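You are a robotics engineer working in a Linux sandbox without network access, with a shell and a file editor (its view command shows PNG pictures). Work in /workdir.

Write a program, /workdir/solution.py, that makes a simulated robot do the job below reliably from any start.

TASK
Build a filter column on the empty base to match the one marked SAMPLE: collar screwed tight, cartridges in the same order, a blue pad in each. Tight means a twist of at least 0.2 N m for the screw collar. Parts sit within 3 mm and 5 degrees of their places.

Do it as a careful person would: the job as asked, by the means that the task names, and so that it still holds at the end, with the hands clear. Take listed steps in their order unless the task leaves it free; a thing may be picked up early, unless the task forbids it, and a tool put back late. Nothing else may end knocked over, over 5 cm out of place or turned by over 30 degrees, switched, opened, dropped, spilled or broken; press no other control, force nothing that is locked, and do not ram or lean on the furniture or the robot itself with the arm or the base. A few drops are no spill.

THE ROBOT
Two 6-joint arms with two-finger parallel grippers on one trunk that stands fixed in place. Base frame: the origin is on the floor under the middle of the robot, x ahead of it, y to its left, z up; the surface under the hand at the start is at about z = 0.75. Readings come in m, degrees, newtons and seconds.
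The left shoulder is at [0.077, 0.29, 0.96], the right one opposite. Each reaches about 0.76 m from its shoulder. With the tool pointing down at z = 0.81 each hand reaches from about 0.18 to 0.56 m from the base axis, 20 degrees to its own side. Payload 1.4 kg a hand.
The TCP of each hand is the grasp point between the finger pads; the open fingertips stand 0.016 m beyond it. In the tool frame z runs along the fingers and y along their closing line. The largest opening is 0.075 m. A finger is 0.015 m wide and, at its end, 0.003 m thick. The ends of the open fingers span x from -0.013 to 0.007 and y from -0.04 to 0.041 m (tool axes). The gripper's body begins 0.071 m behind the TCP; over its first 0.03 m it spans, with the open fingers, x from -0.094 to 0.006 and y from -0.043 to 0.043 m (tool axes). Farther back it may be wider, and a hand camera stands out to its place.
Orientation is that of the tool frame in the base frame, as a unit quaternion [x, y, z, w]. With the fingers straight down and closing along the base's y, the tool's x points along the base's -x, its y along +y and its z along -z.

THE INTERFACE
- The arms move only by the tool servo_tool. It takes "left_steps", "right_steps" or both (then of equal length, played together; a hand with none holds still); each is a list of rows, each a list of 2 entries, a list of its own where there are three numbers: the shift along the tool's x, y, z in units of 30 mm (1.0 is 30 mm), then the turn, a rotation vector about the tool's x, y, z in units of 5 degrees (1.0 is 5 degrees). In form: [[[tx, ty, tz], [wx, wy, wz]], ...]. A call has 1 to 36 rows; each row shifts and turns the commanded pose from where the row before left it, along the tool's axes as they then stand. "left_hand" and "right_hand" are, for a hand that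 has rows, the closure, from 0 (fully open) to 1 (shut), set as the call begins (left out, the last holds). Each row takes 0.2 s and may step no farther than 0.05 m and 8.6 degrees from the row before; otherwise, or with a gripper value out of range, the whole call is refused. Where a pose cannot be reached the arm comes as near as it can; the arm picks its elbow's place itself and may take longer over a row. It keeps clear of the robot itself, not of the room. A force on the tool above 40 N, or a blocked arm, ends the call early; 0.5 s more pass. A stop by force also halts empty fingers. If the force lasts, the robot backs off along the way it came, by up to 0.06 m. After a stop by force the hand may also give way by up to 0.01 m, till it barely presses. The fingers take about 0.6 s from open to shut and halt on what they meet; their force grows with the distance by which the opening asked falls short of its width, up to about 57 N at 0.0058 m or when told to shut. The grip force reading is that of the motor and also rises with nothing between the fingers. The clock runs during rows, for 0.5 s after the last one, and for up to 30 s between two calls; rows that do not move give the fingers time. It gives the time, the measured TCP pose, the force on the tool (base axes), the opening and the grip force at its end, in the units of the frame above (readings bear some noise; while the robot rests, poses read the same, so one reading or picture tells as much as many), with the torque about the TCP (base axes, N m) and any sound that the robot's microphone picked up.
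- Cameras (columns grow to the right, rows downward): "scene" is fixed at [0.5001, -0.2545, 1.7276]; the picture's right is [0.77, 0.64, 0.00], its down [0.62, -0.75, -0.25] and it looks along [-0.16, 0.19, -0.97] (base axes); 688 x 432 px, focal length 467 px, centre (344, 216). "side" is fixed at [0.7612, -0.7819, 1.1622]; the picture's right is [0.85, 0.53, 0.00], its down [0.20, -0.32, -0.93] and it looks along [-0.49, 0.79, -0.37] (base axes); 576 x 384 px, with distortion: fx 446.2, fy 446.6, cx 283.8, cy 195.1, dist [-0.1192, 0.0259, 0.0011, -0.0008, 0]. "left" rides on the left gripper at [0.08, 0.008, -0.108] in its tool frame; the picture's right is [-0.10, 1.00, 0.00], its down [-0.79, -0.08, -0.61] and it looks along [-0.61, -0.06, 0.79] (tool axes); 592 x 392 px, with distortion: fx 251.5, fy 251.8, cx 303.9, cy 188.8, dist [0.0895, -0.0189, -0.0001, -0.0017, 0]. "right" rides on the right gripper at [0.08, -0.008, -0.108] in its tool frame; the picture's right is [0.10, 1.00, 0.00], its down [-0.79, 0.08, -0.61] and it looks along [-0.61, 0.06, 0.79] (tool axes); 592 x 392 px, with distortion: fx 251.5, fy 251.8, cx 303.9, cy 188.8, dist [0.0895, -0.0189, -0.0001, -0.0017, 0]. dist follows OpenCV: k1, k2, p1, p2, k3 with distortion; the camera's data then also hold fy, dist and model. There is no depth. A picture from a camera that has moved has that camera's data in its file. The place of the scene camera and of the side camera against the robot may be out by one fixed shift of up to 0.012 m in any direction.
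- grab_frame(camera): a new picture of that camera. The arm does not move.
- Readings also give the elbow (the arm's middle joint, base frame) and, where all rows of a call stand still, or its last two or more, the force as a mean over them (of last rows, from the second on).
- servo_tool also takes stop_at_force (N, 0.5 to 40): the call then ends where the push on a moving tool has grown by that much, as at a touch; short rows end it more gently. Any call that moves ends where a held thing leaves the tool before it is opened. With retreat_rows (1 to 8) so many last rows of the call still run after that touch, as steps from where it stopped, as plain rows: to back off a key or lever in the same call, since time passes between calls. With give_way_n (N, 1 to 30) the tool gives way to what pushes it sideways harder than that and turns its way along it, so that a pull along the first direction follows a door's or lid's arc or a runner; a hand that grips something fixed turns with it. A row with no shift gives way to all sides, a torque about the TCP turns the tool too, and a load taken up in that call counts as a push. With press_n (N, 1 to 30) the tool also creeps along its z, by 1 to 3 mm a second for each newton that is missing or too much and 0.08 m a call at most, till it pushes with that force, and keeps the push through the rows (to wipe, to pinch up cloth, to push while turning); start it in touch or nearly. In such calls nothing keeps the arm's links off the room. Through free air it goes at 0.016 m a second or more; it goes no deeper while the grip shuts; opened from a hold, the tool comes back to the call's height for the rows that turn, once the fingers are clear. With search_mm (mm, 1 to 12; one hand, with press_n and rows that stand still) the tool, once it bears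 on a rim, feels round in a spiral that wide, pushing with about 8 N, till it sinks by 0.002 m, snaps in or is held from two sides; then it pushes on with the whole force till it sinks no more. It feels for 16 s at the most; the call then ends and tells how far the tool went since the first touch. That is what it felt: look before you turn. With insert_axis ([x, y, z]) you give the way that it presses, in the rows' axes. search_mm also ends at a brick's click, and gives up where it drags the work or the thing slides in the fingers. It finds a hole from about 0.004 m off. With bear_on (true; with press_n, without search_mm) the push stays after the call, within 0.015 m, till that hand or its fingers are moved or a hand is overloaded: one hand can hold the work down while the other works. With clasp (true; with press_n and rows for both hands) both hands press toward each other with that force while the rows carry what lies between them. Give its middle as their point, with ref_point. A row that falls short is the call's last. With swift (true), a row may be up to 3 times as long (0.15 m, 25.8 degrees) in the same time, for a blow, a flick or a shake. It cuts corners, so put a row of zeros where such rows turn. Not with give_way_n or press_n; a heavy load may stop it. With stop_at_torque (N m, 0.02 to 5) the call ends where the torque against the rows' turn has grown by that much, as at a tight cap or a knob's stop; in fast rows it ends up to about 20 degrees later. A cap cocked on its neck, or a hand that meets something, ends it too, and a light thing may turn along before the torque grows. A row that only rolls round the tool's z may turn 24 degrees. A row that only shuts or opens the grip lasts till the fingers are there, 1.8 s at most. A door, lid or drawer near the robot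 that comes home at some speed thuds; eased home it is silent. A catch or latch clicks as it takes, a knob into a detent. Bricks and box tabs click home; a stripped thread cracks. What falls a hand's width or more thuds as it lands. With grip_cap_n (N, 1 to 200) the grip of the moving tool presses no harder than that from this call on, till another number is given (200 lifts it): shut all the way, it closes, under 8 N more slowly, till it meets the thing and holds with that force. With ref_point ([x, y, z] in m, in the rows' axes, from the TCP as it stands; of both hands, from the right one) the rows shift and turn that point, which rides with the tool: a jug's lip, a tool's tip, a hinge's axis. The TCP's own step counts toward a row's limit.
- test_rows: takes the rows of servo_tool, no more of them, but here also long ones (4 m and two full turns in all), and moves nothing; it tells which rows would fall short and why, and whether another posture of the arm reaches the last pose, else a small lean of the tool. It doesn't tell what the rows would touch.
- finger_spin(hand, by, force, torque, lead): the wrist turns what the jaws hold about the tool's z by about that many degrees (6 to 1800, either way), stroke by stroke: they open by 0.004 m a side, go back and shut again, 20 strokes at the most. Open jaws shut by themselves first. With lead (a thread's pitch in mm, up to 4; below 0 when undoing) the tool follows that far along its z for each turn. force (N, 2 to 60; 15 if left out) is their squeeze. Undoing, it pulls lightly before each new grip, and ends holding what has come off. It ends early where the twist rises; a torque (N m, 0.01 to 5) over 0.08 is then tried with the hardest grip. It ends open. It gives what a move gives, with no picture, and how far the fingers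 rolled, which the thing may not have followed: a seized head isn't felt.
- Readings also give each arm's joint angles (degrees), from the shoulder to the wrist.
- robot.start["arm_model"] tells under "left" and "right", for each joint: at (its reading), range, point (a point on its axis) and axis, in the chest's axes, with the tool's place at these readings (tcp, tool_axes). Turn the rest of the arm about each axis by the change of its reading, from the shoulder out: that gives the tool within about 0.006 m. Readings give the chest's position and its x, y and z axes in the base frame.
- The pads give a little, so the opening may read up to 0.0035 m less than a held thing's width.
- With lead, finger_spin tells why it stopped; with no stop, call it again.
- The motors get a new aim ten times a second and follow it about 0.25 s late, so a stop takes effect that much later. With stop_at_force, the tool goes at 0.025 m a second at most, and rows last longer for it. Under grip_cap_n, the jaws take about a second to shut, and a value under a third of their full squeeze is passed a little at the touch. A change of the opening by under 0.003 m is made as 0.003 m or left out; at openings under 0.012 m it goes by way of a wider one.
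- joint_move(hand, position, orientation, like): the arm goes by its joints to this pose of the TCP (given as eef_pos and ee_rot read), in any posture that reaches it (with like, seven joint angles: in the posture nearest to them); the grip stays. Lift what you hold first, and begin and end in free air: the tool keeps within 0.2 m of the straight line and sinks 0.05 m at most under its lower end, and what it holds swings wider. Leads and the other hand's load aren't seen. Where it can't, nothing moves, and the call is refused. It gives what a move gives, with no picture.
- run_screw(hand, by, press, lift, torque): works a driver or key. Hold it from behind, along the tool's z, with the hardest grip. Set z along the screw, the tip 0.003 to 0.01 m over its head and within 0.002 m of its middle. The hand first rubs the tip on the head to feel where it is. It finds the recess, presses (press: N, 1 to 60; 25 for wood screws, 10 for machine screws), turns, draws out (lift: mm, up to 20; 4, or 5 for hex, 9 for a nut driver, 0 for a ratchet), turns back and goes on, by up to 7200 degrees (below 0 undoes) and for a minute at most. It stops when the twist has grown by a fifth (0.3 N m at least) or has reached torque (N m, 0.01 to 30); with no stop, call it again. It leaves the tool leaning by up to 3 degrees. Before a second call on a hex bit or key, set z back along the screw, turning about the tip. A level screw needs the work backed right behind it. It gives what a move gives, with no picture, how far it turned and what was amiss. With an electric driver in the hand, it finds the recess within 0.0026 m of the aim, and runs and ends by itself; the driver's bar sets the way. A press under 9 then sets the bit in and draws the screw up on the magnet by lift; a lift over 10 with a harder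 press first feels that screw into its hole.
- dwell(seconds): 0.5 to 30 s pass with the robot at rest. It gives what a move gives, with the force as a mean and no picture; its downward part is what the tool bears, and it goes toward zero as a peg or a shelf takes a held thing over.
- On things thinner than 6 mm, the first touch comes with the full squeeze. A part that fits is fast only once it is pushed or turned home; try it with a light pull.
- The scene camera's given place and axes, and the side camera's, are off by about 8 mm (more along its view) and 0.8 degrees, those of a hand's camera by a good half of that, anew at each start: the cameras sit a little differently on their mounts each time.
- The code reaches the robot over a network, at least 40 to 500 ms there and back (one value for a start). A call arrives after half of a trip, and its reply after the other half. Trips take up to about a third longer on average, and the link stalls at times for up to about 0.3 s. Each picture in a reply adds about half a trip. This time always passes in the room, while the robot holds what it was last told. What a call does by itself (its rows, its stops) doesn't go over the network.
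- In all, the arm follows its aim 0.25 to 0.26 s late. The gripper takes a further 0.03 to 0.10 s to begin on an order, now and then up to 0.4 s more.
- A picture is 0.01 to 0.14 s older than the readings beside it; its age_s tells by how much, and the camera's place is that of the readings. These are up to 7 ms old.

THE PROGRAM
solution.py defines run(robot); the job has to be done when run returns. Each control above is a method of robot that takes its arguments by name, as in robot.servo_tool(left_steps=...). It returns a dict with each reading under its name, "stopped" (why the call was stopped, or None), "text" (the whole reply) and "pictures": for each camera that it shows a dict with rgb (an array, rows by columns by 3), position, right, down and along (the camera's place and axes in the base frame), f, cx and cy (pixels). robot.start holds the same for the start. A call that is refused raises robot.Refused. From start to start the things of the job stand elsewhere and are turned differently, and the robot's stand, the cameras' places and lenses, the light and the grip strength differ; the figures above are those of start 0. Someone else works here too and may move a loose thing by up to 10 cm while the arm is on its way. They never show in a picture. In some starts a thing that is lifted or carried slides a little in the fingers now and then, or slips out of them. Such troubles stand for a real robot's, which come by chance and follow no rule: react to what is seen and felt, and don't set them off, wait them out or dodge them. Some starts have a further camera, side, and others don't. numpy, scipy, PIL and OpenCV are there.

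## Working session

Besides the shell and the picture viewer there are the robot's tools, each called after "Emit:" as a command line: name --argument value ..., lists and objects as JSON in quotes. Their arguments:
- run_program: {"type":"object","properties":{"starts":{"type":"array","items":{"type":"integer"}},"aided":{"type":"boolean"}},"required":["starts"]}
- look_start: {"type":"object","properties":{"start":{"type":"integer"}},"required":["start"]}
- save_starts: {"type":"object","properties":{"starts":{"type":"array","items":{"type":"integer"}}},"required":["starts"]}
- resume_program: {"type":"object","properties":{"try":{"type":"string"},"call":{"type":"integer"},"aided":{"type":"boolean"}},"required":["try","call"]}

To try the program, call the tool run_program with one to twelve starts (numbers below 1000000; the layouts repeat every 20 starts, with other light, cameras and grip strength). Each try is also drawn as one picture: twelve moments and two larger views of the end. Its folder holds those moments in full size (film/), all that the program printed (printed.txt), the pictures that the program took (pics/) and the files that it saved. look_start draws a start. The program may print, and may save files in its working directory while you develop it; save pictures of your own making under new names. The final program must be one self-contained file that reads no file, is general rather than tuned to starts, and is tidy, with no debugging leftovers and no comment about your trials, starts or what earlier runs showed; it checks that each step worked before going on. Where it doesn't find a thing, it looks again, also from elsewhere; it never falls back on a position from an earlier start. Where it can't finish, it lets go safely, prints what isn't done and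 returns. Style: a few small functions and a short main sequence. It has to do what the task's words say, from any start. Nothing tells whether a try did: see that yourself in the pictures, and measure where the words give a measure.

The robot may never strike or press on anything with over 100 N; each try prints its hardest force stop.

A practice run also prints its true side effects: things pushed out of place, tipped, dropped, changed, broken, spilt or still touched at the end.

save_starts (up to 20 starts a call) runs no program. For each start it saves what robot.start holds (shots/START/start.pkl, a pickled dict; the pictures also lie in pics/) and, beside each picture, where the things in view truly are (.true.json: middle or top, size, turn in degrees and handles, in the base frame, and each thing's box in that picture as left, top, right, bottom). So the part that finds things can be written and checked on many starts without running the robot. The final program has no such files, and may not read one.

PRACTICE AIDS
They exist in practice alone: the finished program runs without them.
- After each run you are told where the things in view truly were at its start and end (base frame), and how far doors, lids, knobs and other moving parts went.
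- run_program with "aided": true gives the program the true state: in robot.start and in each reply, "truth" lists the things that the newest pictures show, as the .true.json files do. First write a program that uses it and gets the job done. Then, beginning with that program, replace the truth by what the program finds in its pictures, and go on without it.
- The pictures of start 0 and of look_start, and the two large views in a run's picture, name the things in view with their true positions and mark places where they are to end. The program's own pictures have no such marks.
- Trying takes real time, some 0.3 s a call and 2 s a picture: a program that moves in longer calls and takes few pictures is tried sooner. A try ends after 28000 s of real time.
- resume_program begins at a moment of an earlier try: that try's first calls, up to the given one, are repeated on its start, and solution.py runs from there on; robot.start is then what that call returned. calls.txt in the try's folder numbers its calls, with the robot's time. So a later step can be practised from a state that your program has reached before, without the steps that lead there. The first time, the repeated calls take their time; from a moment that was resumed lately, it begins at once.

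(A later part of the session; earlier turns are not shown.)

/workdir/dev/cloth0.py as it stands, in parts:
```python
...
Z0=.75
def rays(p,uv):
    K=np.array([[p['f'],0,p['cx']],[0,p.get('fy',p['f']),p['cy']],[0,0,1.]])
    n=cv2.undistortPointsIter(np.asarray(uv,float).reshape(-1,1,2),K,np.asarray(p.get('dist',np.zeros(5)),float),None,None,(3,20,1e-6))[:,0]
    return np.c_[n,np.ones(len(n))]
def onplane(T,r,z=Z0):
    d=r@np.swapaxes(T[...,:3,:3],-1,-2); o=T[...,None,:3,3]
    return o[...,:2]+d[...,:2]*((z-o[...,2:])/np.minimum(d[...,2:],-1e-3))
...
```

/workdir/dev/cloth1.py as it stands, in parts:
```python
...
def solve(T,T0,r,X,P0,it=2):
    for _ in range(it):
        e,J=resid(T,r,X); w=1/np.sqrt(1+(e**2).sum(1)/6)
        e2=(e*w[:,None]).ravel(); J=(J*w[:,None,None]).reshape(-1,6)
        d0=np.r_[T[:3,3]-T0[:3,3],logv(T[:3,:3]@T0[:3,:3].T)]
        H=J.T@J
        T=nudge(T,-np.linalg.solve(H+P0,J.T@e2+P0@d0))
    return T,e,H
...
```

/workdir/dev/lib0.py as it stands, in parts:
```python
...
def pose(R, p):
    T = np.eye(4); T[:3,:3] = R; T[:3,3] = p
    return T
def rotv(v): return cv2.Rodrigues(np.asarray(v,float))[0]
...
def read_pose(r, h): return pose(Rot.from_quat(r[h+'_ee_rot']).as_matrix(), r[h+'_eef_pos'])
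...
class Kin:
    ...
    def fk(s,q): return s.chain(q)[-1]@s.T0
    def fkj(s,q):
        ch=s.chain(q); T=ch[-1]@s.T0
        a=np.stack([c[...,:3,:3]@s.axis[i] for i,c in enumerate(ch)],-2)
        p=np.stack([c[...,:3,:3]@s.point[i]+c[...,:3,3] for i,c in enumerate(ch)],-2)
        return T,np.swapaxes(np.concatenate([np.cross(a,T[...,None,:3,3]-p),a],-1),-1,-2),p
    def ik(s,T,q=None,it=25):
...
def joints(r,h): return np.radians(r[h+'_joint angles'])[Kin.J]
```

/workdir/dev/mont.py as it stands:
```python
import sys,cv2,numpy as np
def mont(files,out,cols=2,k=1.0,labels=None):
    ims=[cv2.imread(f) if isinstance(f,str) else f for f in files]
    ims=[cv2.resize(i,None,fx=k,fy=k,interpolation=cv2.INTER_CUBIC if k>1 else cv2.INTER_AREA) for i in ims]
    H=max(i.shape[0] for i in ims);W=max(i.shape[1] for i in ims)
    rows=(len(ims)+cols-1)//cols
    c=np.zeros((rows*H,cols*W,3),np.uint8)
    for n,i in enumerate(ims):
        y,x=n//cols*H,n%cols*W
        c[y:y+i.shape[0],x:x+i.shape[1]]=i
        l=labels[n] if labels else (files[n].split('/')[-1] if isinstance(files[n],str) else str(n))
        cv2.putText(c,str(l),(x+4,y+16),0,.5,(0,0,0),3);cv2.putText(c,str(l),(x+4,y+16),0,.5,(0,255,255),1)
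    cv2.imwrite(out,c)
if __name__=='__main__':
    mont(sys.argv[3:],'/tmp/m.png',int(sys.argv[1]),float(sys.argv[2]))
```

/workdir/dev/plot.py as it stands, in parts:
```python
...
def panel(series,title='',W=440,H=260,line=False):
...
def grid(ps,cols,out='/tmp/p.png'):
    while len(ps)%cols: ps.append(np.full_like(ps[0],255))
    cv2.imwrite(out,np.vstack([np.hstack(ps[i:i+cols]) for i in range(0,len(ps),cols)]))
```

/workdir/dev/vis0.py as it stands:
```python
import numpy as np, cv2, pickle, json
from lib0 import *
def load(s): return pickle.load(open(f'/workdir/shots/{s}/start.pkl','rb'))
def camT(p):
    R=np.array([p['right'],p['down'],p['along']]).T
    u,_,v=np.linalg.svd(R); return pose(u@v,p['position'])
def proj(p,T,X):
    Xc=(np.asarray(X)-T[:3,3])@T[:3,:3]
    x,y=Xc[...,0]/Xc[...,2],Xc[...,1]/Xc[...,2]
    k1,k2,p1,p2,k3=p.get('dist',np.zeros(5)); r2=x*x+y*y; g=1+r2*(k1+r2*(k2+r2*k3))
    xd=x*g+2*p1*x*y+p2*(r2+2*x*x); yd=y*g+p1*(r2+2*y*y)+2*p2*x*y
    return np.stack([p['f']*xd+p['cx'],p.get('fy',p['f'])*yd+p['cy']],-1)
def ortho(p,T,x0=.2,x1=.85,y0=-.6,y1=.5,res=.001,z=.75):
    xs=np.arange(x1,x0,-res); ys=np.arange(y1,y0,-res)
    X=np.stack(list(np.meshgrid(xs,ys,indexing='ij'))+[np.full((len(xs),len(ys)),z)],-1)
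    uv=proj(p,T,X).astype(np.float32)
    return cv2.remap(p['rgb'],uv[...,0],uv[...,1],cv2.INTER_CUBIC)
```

```bash
cd /workdir/dev; cat > an2.py <<'E'
from cloth1 import *
from scipy.optimize import least_squares
from plot import *
import sys
def ba(st):
    out,M,scene,start=pickle.load(open(f'/tmp/cal{st}.pkl','rb'))
    out=[o for o in out if o['sc']>1.5*o['sec']]
    Ts=camT(scene); rs=rays(scene,proj(scene,Ts,M))
    # tilt of the scene camera, by alternating
    def mp(a): 
        T=Ts.copy(); T[:3,:3]=rotv([a[0],a[1],0])@T[:3,:3]
        X=np.c_[onplane(T,rs),np.full(len(rs),Z0)]; X[:,:2]+=(M.mean(0)-X.mean(0))[:2]; return X
    def f(a):
        X=mp(a); E=[]
        for o in out:
            T,e,H=solve(o['T'],o['T'],o['r'],X[o['j']],np.zeros((6,6)),3); o['T2']=T; o['H']=H
            E.append((e/np.sqrt(1+(e**2).sum(1,keepdims=True)/2)).ravel())
        return np.concatenate(E)
    r=least_squares(f,[0.001,0.001],diff_step=.05,max_nfev=8); print('scene tilt',np.degrees(r.x),np.sqrt(np.mean(f(np.zeros(2))**2)),np.sqrt(np.mean(f(r.x)**2)))
    return out,start
ps=[]
for st in (0,1):
    out,start=ba(st); K=Kin(start,'right')
    pickle.dump((out,start),open(f'/tmp/ba{st}.pkl','wb'))
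E
python3 an2.py; cat > an3.py <<'E'
from cloth1 import *
from scipy.optimize import least_squares
from plot import *
ps=[]
for st in (0,1):
    out,start=pickle.load(open(f'/tmp/ba{st}.pkl','rb')); K=Kin(start,'right')
    q=np.array([joints(o['read'],'right') for o in out]); Tr=np.array([read_pose(o['read'],'right') for o in out])
    qc,_=K.ik(np.array([o['cmd'] for o in out]),q)
    T0=np.array([o['T0'] for o in out]); Tm=np.array([o['T2'] for o in out])
    C=np.linalg.inv(Tr)@T0; print('mount',C[:,:3,3].mean(0),C[:,:3,3].std(0))
    F,J,P=K.fkj(q); Cm=(np.linalg.inv(F)@T0); Cm=pose(Rot.from_matrix(Cm[:,:3,:3]).mean().as_matrix(),Cm[:,:3,3].mean(0))
    A=J[:,3:].transpose(0,2,1)
    coms=[(P[:,1]+P[:,2])/2,(P[:,2]+P[:,3])/2,P[:,4],(F@[-.044,0,-.11,1])[:,:3]]; ms=[1.4,1.0,.7,.9]; first=[1,2,3,5]
    tau=np.zeros((len(q),6))
    for c,m,k in zip(coms,ms,first):
        for j in range(k+1): tau[:,j]+=(np.cross(c-P[:,j],[0,0,-9.81*m])*A[:,j]).sum(1)
    def model(x,terms):
        i=10; dq=np.zeros_like(q)
        for t in terms:
            b={'off':np.ones_like(q),'tau':tau,'stau':np.tanh(tau/.05),'fric':np.tanh((qc-q)/.005),'gain':q-q.mean(0),'sin':np.sin(q),'cos':np.cos(q)}.get(t)
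            if b is not None: dq+=b*x[i:i+6]; i+=6
        T=K.fk(q+dq)@np.linalg.inv(F)@T0@pose(rotv(x[3:6]),x[:3])
        if 'base' in terms: T=pose(rotv([x[i],x[i+1],0]),[0,0,x[i+2]])@pose(np.eye(3),[0,0,-.9])@T; T[:,2,3]+=.9; i+=3
        T[:,:3,3]=(T[:,:3,3]-[.45,-.2,Z0])@rotv([0,0,x[6]]).T*(1+x[7])+[.45+x[8],-.2+x[9],Z0]; T[:,:3,:3]=rotv([0,0,x[6]])@T[:,:3,:3]
        return np.c_[(Tm[:,:3,3]-T[:,:3,3])*1000,np.degrees(Rot.from_matrix(Tm[:,:3,:3]@T[:,:3,:3].transpose(0,2,1)).as_rotvec())]
    for terms in (['off'],['off','tau'],['off','tau','stau'],['off','tau','fric'],['off','tau','gain'],['off','tau','base'],['off','tau','stau','fric','gain','base']):
        n=10+sum(3 if t=='base' else 6 for t in terms)
        r=least_squares(lambda x:np.r_[(model(x,terms)*[1,1,1,5,5,5]).ravel(),x*10],np.zeros(n))
        e=model(r.x,terms); print(st,terms,e.std(0).round(2))
        if len(terms)==2 or len(terms)>4:
            print('   mount',r.x[:3]*1000,np.degrees(r.x[3:6]),'map',np.degrees(r.x[6]).round(2),r.x[7:10]); print('   ',np.degrees(r.x[10:n//6*6-2 if 'base' in terms else n]).round(2), r.x[-3:])
E
python3 an3.py
```

```text
scene tilt [0.673 0.934] 0.42169027546835963 0.2964096721944402
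scene tilt [ 0.7814 -0.2507] 0.4071649062748134 0.26976209537926354
mount [ 0.0796 -0.0072 -0.1072] [0.0004 0.0003 0.0002]
0 ['off'] [0.45 0.63 0.51 0.26 0.11 0.17]
0 ['off', 'tau'] [0.44 0.6  0.38 0.26 0.08 0.16]
   mount [5.2473 4.7716 1.6093] [ 0.2518 -1.1882  2.0794] map 0.8 [-0.0066 -0.0065 -0.0127]
    [ 0.55 -0.68  1.08 -3.65 -0.02 -3.3   0.    0.04 -0.18  0.39  0.98  0.03] [0.0068 0.0172 0.0005]
0 ['off', 'tau', 'stau'] [0.44 0.6  0.38 0.25 0.09 0.15]
0 ['off', 'tau', 'fric'] [0.4  0.5  0.38 0.26 0.08 0.1 ]
0 ['off', 'tau', 'gain'] [0.35 0.57 0.37 0.26 0.08 0.13]
0 ['off', 'tau', 'base'] [0.38 0.54 0.27 0.06 0.06 0.15]
0 ['off', 'tau', 'stau', 'fric', 'gain', 'base'] [0.31 0.38 0.3  0.03 0.04 0.07]
   mount [-0.5964  3.9782  2.0891] [ 0.2229  0.5055 -0.1188] map 0.78 [-0.0072 -0.0063 -0.013 ]
    [ 0.53  0.    0.63 -2.04 -0.09 -0.49  0.    0.09 -0.17  0.48  0.1   0.04 -0.    0.    0.63 -2.03  0.07  0.81 -0.13 -0.03 -0.02 -0.02 -0.08 -0.06 -0.16 -0.38  0.04  0.13 -0.29  0.  ] [ 0.0011 -0.0176  0.0018]
mount [ 0.0795 -0.0085 -0.1072] [0.0004 0.0004 0.0002]
1 ['off'] [0.41 0.67 0.68 0.27 0.12 0.17]
1 ['off', 'tau'] [0.31 0.66 0.65 0.28 0.08 0.15]
   mount [-5.0761  3.2647  3.1099] [-0.2137  0.9814 -1.7746] map 0.09 [-0.0023 -0.0031  0.0032]
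    [ 0.17 -0.53  0.52  1.23  1.12 -0.13 -0.    0.03 -0.02  0.34  1.13  0.07] [0.006  0.0198 0.0012]
1 ['off', 'tau', 'stau'] [0.31 0.68 0.65 0.27 0.09 0.15]
1 ['off', 'tau', 'fric'] [0.31 0.39 0.61 0.27 0.06 0.07]
1 ['off', 'tau', 'gain'] [0.25 0.65 0.65 0.27 0.09 0.13]
1 ['off', 'tau', 'base'] [0.28 0.61 0.4  0.08 0.07 0.14]
1 ['off', 'tau', 'stau', 'fric', 'gain', 'base'] [0.22 0.32 0.28 0.03 0.04 0.05]
   mount [-1.9931  3.9592  2.8734] [-0.1664  0.0377 -0.5066] map 0.07 [-0.004  -0.0027  0.0035]
    [ 0.16  0.22 -0.01  0.64  1.26 -1.73  0.    0.04  0.04  0.37 -0.1  -0.03  0.    0.22 -0.01  0.64  0.03 -0.69 -0.17 -0.06 -0.   -0.01 -0.1  -0.05 -0.07  0.21  0.22  0.22 -0.33 -0.  ] [ 0.0045 -0.0181 -0.0007]
```

```bash
cd /workdir/dev; python3 - <<'E'
from vis0 import *
from plot import *
ps=[];D={}
for s in (0,1):
    L=pickle.load(open(f'../runs/003_start{s}/log.pkl','rb')); st=L[0][1]
    K=Kin(st,'right'); E=[];TA=[];QQ=[]
    for tag,r,cmd in L[2:]:
        if tag!='move': continue
        q=joints(r,'right'); qc,e=K.ik(cmd['right'],q); F,J,_=K.fkj(q)
        w=np.r_[r.get('right_mean force',r['right_contact_force']),r['right_torque']]
        E.append(qc-q);TA.append(-J.T@w);QQ.append(q)
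    D[s]=np.array(E),np.array(TA)
    i=np.argmax(np.abs(D[s][0]).max(1)); print(i,np.degrees(QQ[i]),np.degrees(E[i]))
for j in range(6):
    ps.append(panel([(np.degrees(E[:,j]),T[:,j]) for E,T in D.values()],f'j{j} torque vs cmd-q'))
    print(j,[np.polyfit(E[:,j],T[:,j],1).round(2) for E,T in D.values()])
grid(ps,3)
E
```

```text
4 [  9.7  61.1  25.8  83.3  83.8 -28.3] [-0.0449 -2.7996  4.6309 -2.7297  0.4691  0.4432]
28 [ -2.4  27.9  84.   38.4 105.3  26.3] [-0.2664  1.6001 -2.011   0.1733  0.8358 -0.5334]
0 [array([35.36,  0.08]), array([45.81,  0.12])]
1 [array([-36.24,  -0.25]), array([-38.42,  -0.21])]
2 [array([96.37, -0.66]), array([143.9 ,  -0.24])]
3 [array([-73.88,  -1.  ]), array([-97.19,  -0.99])]
4 [array([ 1.39, -0.02]), array([ 2.34, -0.03])]
5 [array([11.38, -0.01]), array([10.32, -0.01])]
```

View /tmp/p.png

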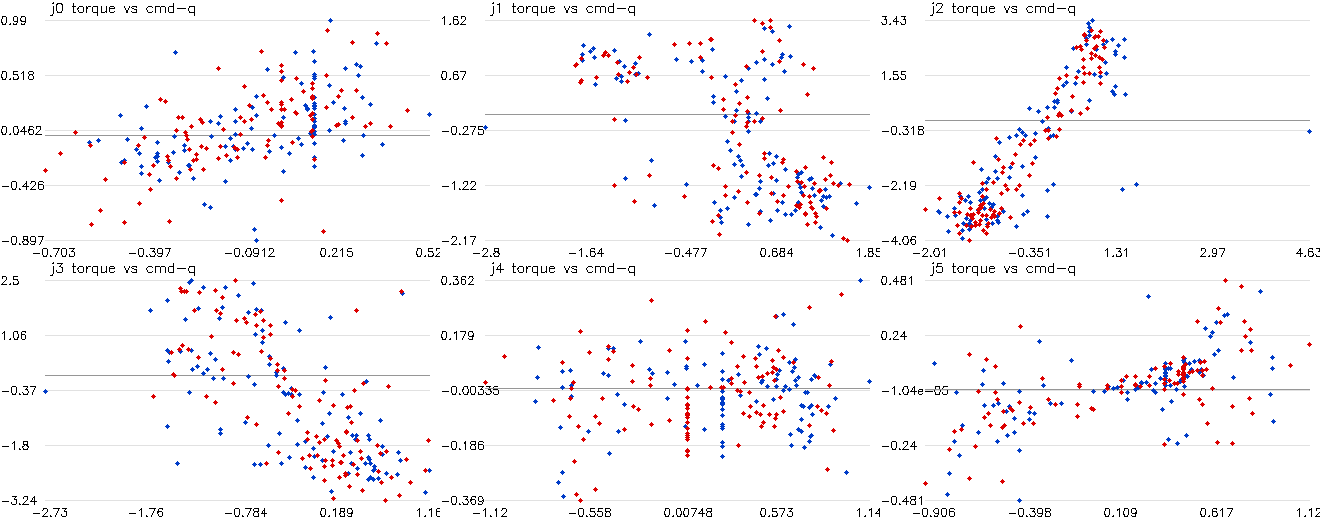

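```bash
cd /workdir/dev; python3 - <<'E'
from vis0 import *
from scipy.optimize import least_squares
for s in (0,1):
    L=pickle.load(open(f'../runs/003_start{s}/log.pkl','rb')); st=L[0][1]
    K=Kin(st,'right'); E=[];W=[];JJ=[]
    for tag,r,cmd in L[2:]:
        if tag!='move' or 'right_mean force' not in r: continue
        q=joints(r,'right'); qc,e=K.ik(cmd['right'],q); F,J,_=K.fkj(q)
        if abs(qc-q).max()>.05: continue
        W.append(np.r_[r['right_mean force'],r['right_torque']]); E.append(qc-q);JJ.append(J)
    E,W,J=map(np.array,(E,W,JJ)); print(len(E),W.std(0))
    def m(x):
        tau=E*x[:6]
        A=J@J.transpose(0,2,1)+np.diag([x[6]**2]*3+[x[7]**2]*3)
        return -np.linalg.solve(A,(J@tau[...,None]))[...,0]
    r=least_squares(lambda x:((m(x)-W)*[1,1,1,10,10,10]).ravel(),[80,80,80,10,10,10,.01,.1]); print(r.x,(m(r.x)-W).std(0))
    r=least_squares(lambda x:((m(x)-W)*[1,1,1,0,0,0]).ravel(),[80,80,80,10,10,10,.01,.1]); print(r.x,(m(r.x)-W).std(0))
    r=least_squares(lambda x:((m(x)-W)*[0,0,0,1,1,1]).ravel(),[80,80,80,10,10,10,.01,.1]); print(r.x,(m(r.x)-W).std(0))
E
```

```text
48 [6.6333 2.9463 2.7647 0.0561 0.0842 0.0759]
[ 59.2758  28.7704 205.6778  -0.5159 157.4456 843.6163  -0.1466  12.9493] [4.0758 2.1587 1.992  0.0598 0.0818 0.0391]
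[ 19.5645  31.0976 151.505   -8.7863  -2.6257  19.2012  -0.1727   0.0142] [3.778  1.9864 1.7469 0.3046 0.7986 0.1622]
[-0.2797  0.879  -0.2481  3.8244  3.8907  5.1508  0.      0.1656] [6.5837 2.9157 2.6523 0.0226 0.0384 0.0337]
49 [6.909  3.0549 2.7623 0.0621 0.0777 0.0678]
[ 64.0049  26.3356 256.221   -5.4932  41.7741 124.6068  -0.1108   4.6381] [2.9998 1.2035 1.4468 0.0575 0.0633 0.0294]
[37.8678 47.911  46.0079  9.9568  1.7411  1.0687  0.0253  0.1227] [1.702  0.8142 0.9124 0.6507 1.617  0.2802]
[-0.7986  1.1713 -0.312   4.9913  4.568   4.2732  0.0003  0.2618] [6.8632 3.0348 2.6384 0.0289 0.0332 0.0323]
```

```bash
cd /workdir/dev; python3 - <<'E'
from vis0 import *
for s in (0,1):
    L=pickle.load(open(f'../runs/003_start{s}/log.pkl','rb')); st=L[0][1]
    K=Kin(st,'right'); E=[];W=[];JJ=[]
    for tag,r,cmd in L[2:]:
        if tag!='move': continue
        q=joints(r,'right'); qc,e=K.ik(cmd['right'],q); F,J,_=K.fkj(q)
        if abs(qc-q).max()>.05: continue
        W.append(np.r_[r['right_contact_force'],r['right_torque']]); E.append(qc-q);JJ.append(J)
    E,W,J=map(np.array,(E,W,JJ))
    for name,G in (('full',np.linalg.inv(J.transpose(0,2,1))[:,:3]),('pinvF',np.linalg.pinv(J[:,:3].transpose(0,2,1))),('first3',np.concatenate([np.linalg.inv(J[:,:3,:3].transpose(0,2,1)),np.zeros((len(J),3,3))],2))):
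        A=np.concatenate([-(G*E[:,None,:]),-G],2).reshape(-1,12); x=np.linalg.lstsq(A,W[:,:3].ravel(),rcond=None)[0]
        print(name,x.round(2),((A@x).reshape(-1,3)-W[:,:3]).std(0))
    for name,G in (('fullT',np.linalg.inv(J.transpose(0,2,1))[:,3:]),('pinvT',np.linalg.pinv(J[:,3:].transpose(0,2,1)))):
        A=np.concatenate([-(G*E[:,None,:]),-G],2).reshape(-1,12); x=np.linalg.lstsq(A,W[:,3:].ravel(),rcond=None)[0]
        print(name,x.round(2),((A@x).reshape(-1,3)-W[:,3:]).std(0))
    if s==0:
        for e,w in list(zip(E,W))[50:70]: print(np.degrees(e).round(2),w)
E
```

```text
full [19.95 61.79 24.6  23.12 14.86  6.98  1.75 -0.42 -0.61 -0.31 -0.55 -1.64] [2.3531 1.1385 1.1982]
pinvF [ 21.63  25.44 192.62   5.33  42.98 315.29   0.33  -1.87   1.67  -2.84   1.05   1.93] [2.8718 1.2848 1.8483]
first3 [23.11 17.91 64.97  0.   -0.    0.    0.08 -0.49 -0.81  0.    0.    0.  ] [3.2096 1.4113 3.0598]
fullT [-2.77  0.11 -0.23  3.74  3.82  5.11  0.07 -0.    0.04  0.06 -0.04  0.01] [0.0228 0.0341 0.0306]
pinvT [-1.02  0.37  0.76 18.12  7.14 10.08  0.02  0.04  0.04  0.04 -0.01  0.02] [0.0294 0.0301 0.0303]
[-0.1   1.18 -1.25  0.59  0.67  0.24] [-10.    -3.3   -2.1    0.09  -0.12   0.07]
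[-0.18  1.31 -1.24  0.54  0.63  0.16] [-11.1   -2.5   -2.     0.06  -0.08   0.04]
[-0.26  1.15 -1.23  0.59  0.6   0.09] [-10.9   -3.5   -1.6    0.03  -0.09   0.03]
[-0.18  0.72 -0.54  0.34  0.63  0.16] [-4.2  -1.7  -1.2   0.06 -0.05  0.  ]
[-0.1   0.38  0.15  0.09  0.67  0.24] [-2.1  -0.8  -0.1   0.03 -0.1   0.03]
[-0.11 -0.06  0.73 -0.16  0.7   0.31] [ 4.1   1.4   1.8   0.03 -0.04  0.03]
[-0.03 -0.49  1.1  -0.3   0.74  0.39] [ 5.3   1.1   1.3   0.03 -0.04 -0.01]
[ 0.05 -0.82  1.07 -0.54  0.67  0.46] [6.8  1.   2.2  0.01 0.03 0.09]
[ 0.14 -1.24  0.83 -0.77  0.71  0.54] [ 8.4   2.7   1.3  -0.01  0.07  0.07]
[ 0.13 -1.47  0.78 -0.9   0.74  0.62] [ 9.8   2.5  -0.2   0.    0.1   0.13]
[ 0.21 -1.49  0.83 -1.13  0.78  0.5 ] [9.6  2.5  1.3  0.   0.13 0.07]
[ 0.2  -1.61  0.87 -1.25  0.82  0.48] [10.2   3.3   1.3   0.01  0.14  0.07]
[ 0.29 -1.53  0.81 -1.27  0.76  0.46] [10.3   2.    1.1  -0.01  0.11  0.07]
[ 0.2  -1.11  0.27 -1.05  0.72  0.38] [ 3.   -0.1  -0.6   0.01  0.05  0.06]
[ 0.11 -0.79 -0.27 -0.93  0.68  0.3 ] [ 0.2   0.2  -1.8   0.02  0.05  0.02]
[ 0.03 -0.37 -0.92 -0.7   0.64  0.22] [-4.2  -1.5  -2.    0.    0.04  0.02]
[-0.06  0.06 -0.87 -0.47  0.61  0.14] [-6.3  -2.2  -3.2   0.03  0.05  0.07]
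[-0.15  0.38 -0.93 -0.34  0.57  0.06] [-8.3  -3.3  -3.1   0.03  0.    0.02]
[ 0.    0.53 -0.76 -0.26  0.68  0.29] [-7.7  -4.1  -2.8   0.04 -0.06  0.05]
[ 0.25  0.68 -0.99 -0.18  0.78  0.52] [-6.2  -3.7  -2.2   0.04 -0.01  0.09]
full [46.25 38.68 48.52 -9.51  2.61  6.66  1.74  0.04  0.01 -0.03 -0.08 -1.75] [2.1103 0.8962 1.1765]
pinvF [ 63.02  26.25 248.44  25.61  -7.45  76.6    0.44  -2.16   2.5   -3.33   0.91   0.37] [2.5531 1.0157 1.5302]
first3 [53.2   5.99 93.18 -0.   -0.    0.    0.1  -0.53 -0.68  0.    0.    0.  ] [2.5396 1.0816 3.0539]
fullT [-2.46  0.19  0.22  3.    4.18  4.29 -0.02 -0.08  0.02  0.08  0.    0.  ] [0.0268 0.0363 0.0312]
pinvT [-1.83  0.92 -0.51 15.1   7.72  9.23 -0.01  0.03  0.03  0.03 -0.   -0.01] [0.0263 0.0361 0.0289]
```

```bash
cd /workdir/dev; python3 - <<'E'
from vis0 import *
from mont import mont
ims=[]
for s in (0,1):
    L=pickle.load(open(f'../runs/003_start{s}/log.pkl','rb'))
    pics=[r['pictures']['right'] for tag,r,c in L if tag=='snap' and 'right' in r['pictures']]
    A=np.array([p['rgb'] for p in pics[:46]]).astype(np.float32)
    for im in (A.mean(0),A[:6].max(0)):
        im=(255*(im/255)**.6).astype(np.uint8)[:,:,::-1]
        im=cv2.resize(im[120:300,160:480],None,fx=3,fy=3,interpolation=cv2.INTER_CUBIC)
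        p=pics[0]; r=[r for tag,r,c in L if tag=='move'][3]; T=read_pose(r,'right')
        for X in ([x,y,z] for x in (-.013,0,.007) for y in (-.0375,.0375) for z in (.016,0)):
            u,v=proj(p,camT(p),(T@np.r_[X,1])[:3]); cv2.circle(im,(int((u+.5-160)*3),int((v+.5-120)*3)),2,(0,0,255) if X[2] else (0,255,0),-1)
        ims.append(im)
mont(ims,'/tmp/m.png',2,1)
for s in range(5):
    d=load(s)
    for h in ('left','right'):
        C=np.linalg.inv(read_pose(d,h))@camT(d['pictures'][h]); print(s,h,C[:3,3],C[:3,2],C[:3,0])
E
```

```text
0 left [ 0.0799  0.0077 -0.1083] [-0.6086 -0.06    0.7912] [-0.0979  0.9952  0.0002]
0 right [ 0.0797 -0.0068 -0.1073] [-0.6102  0.0593  0.79  ] [0.0978 0.9952 0.0009]
1 left [ 0.0796  0.0082 -0.1085] [-0.6091 -0.0587  0.7909] [-0.0975  0.9952 -0.0012]
1 right [ 0.079  -0.0085 -0.1072] [-0.6087  0.0622  0.791 ] [ 0.0999  0.995  -0.0014]
2 left [ 0.0798  0.0083 -0.1088] [-0.6098 -0.0601  0.7903] [-0.0999  0.995  -0.0014]
2 right [ 0.0791 -0.0086 -0.1075] [-0.6091  0.0591  0.7909] [ 0.096   0.9954 -0.0004]
3 left [ 0.0793  0.0081 -0.1087] [-0.6107 -0.0606  0.7895] [-0.0973  0.9952  0.0011]
3 right [ 0.0801 -0.009  -0.1073] [-0.6094  0.0586  0.7907] [0.0969 0.9953 0.0009]
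4 left [ 0.0795  0.0082 -0.1083] [-0.6096 -0.0604  0.7904] [-0.0994  0.995  -0.0006]
4 right [ 0.0792 -0.0086 -0.1073] [-0.6099  0.0601  0.7902] [ 0.0978  0.9952 -0.0001]
```

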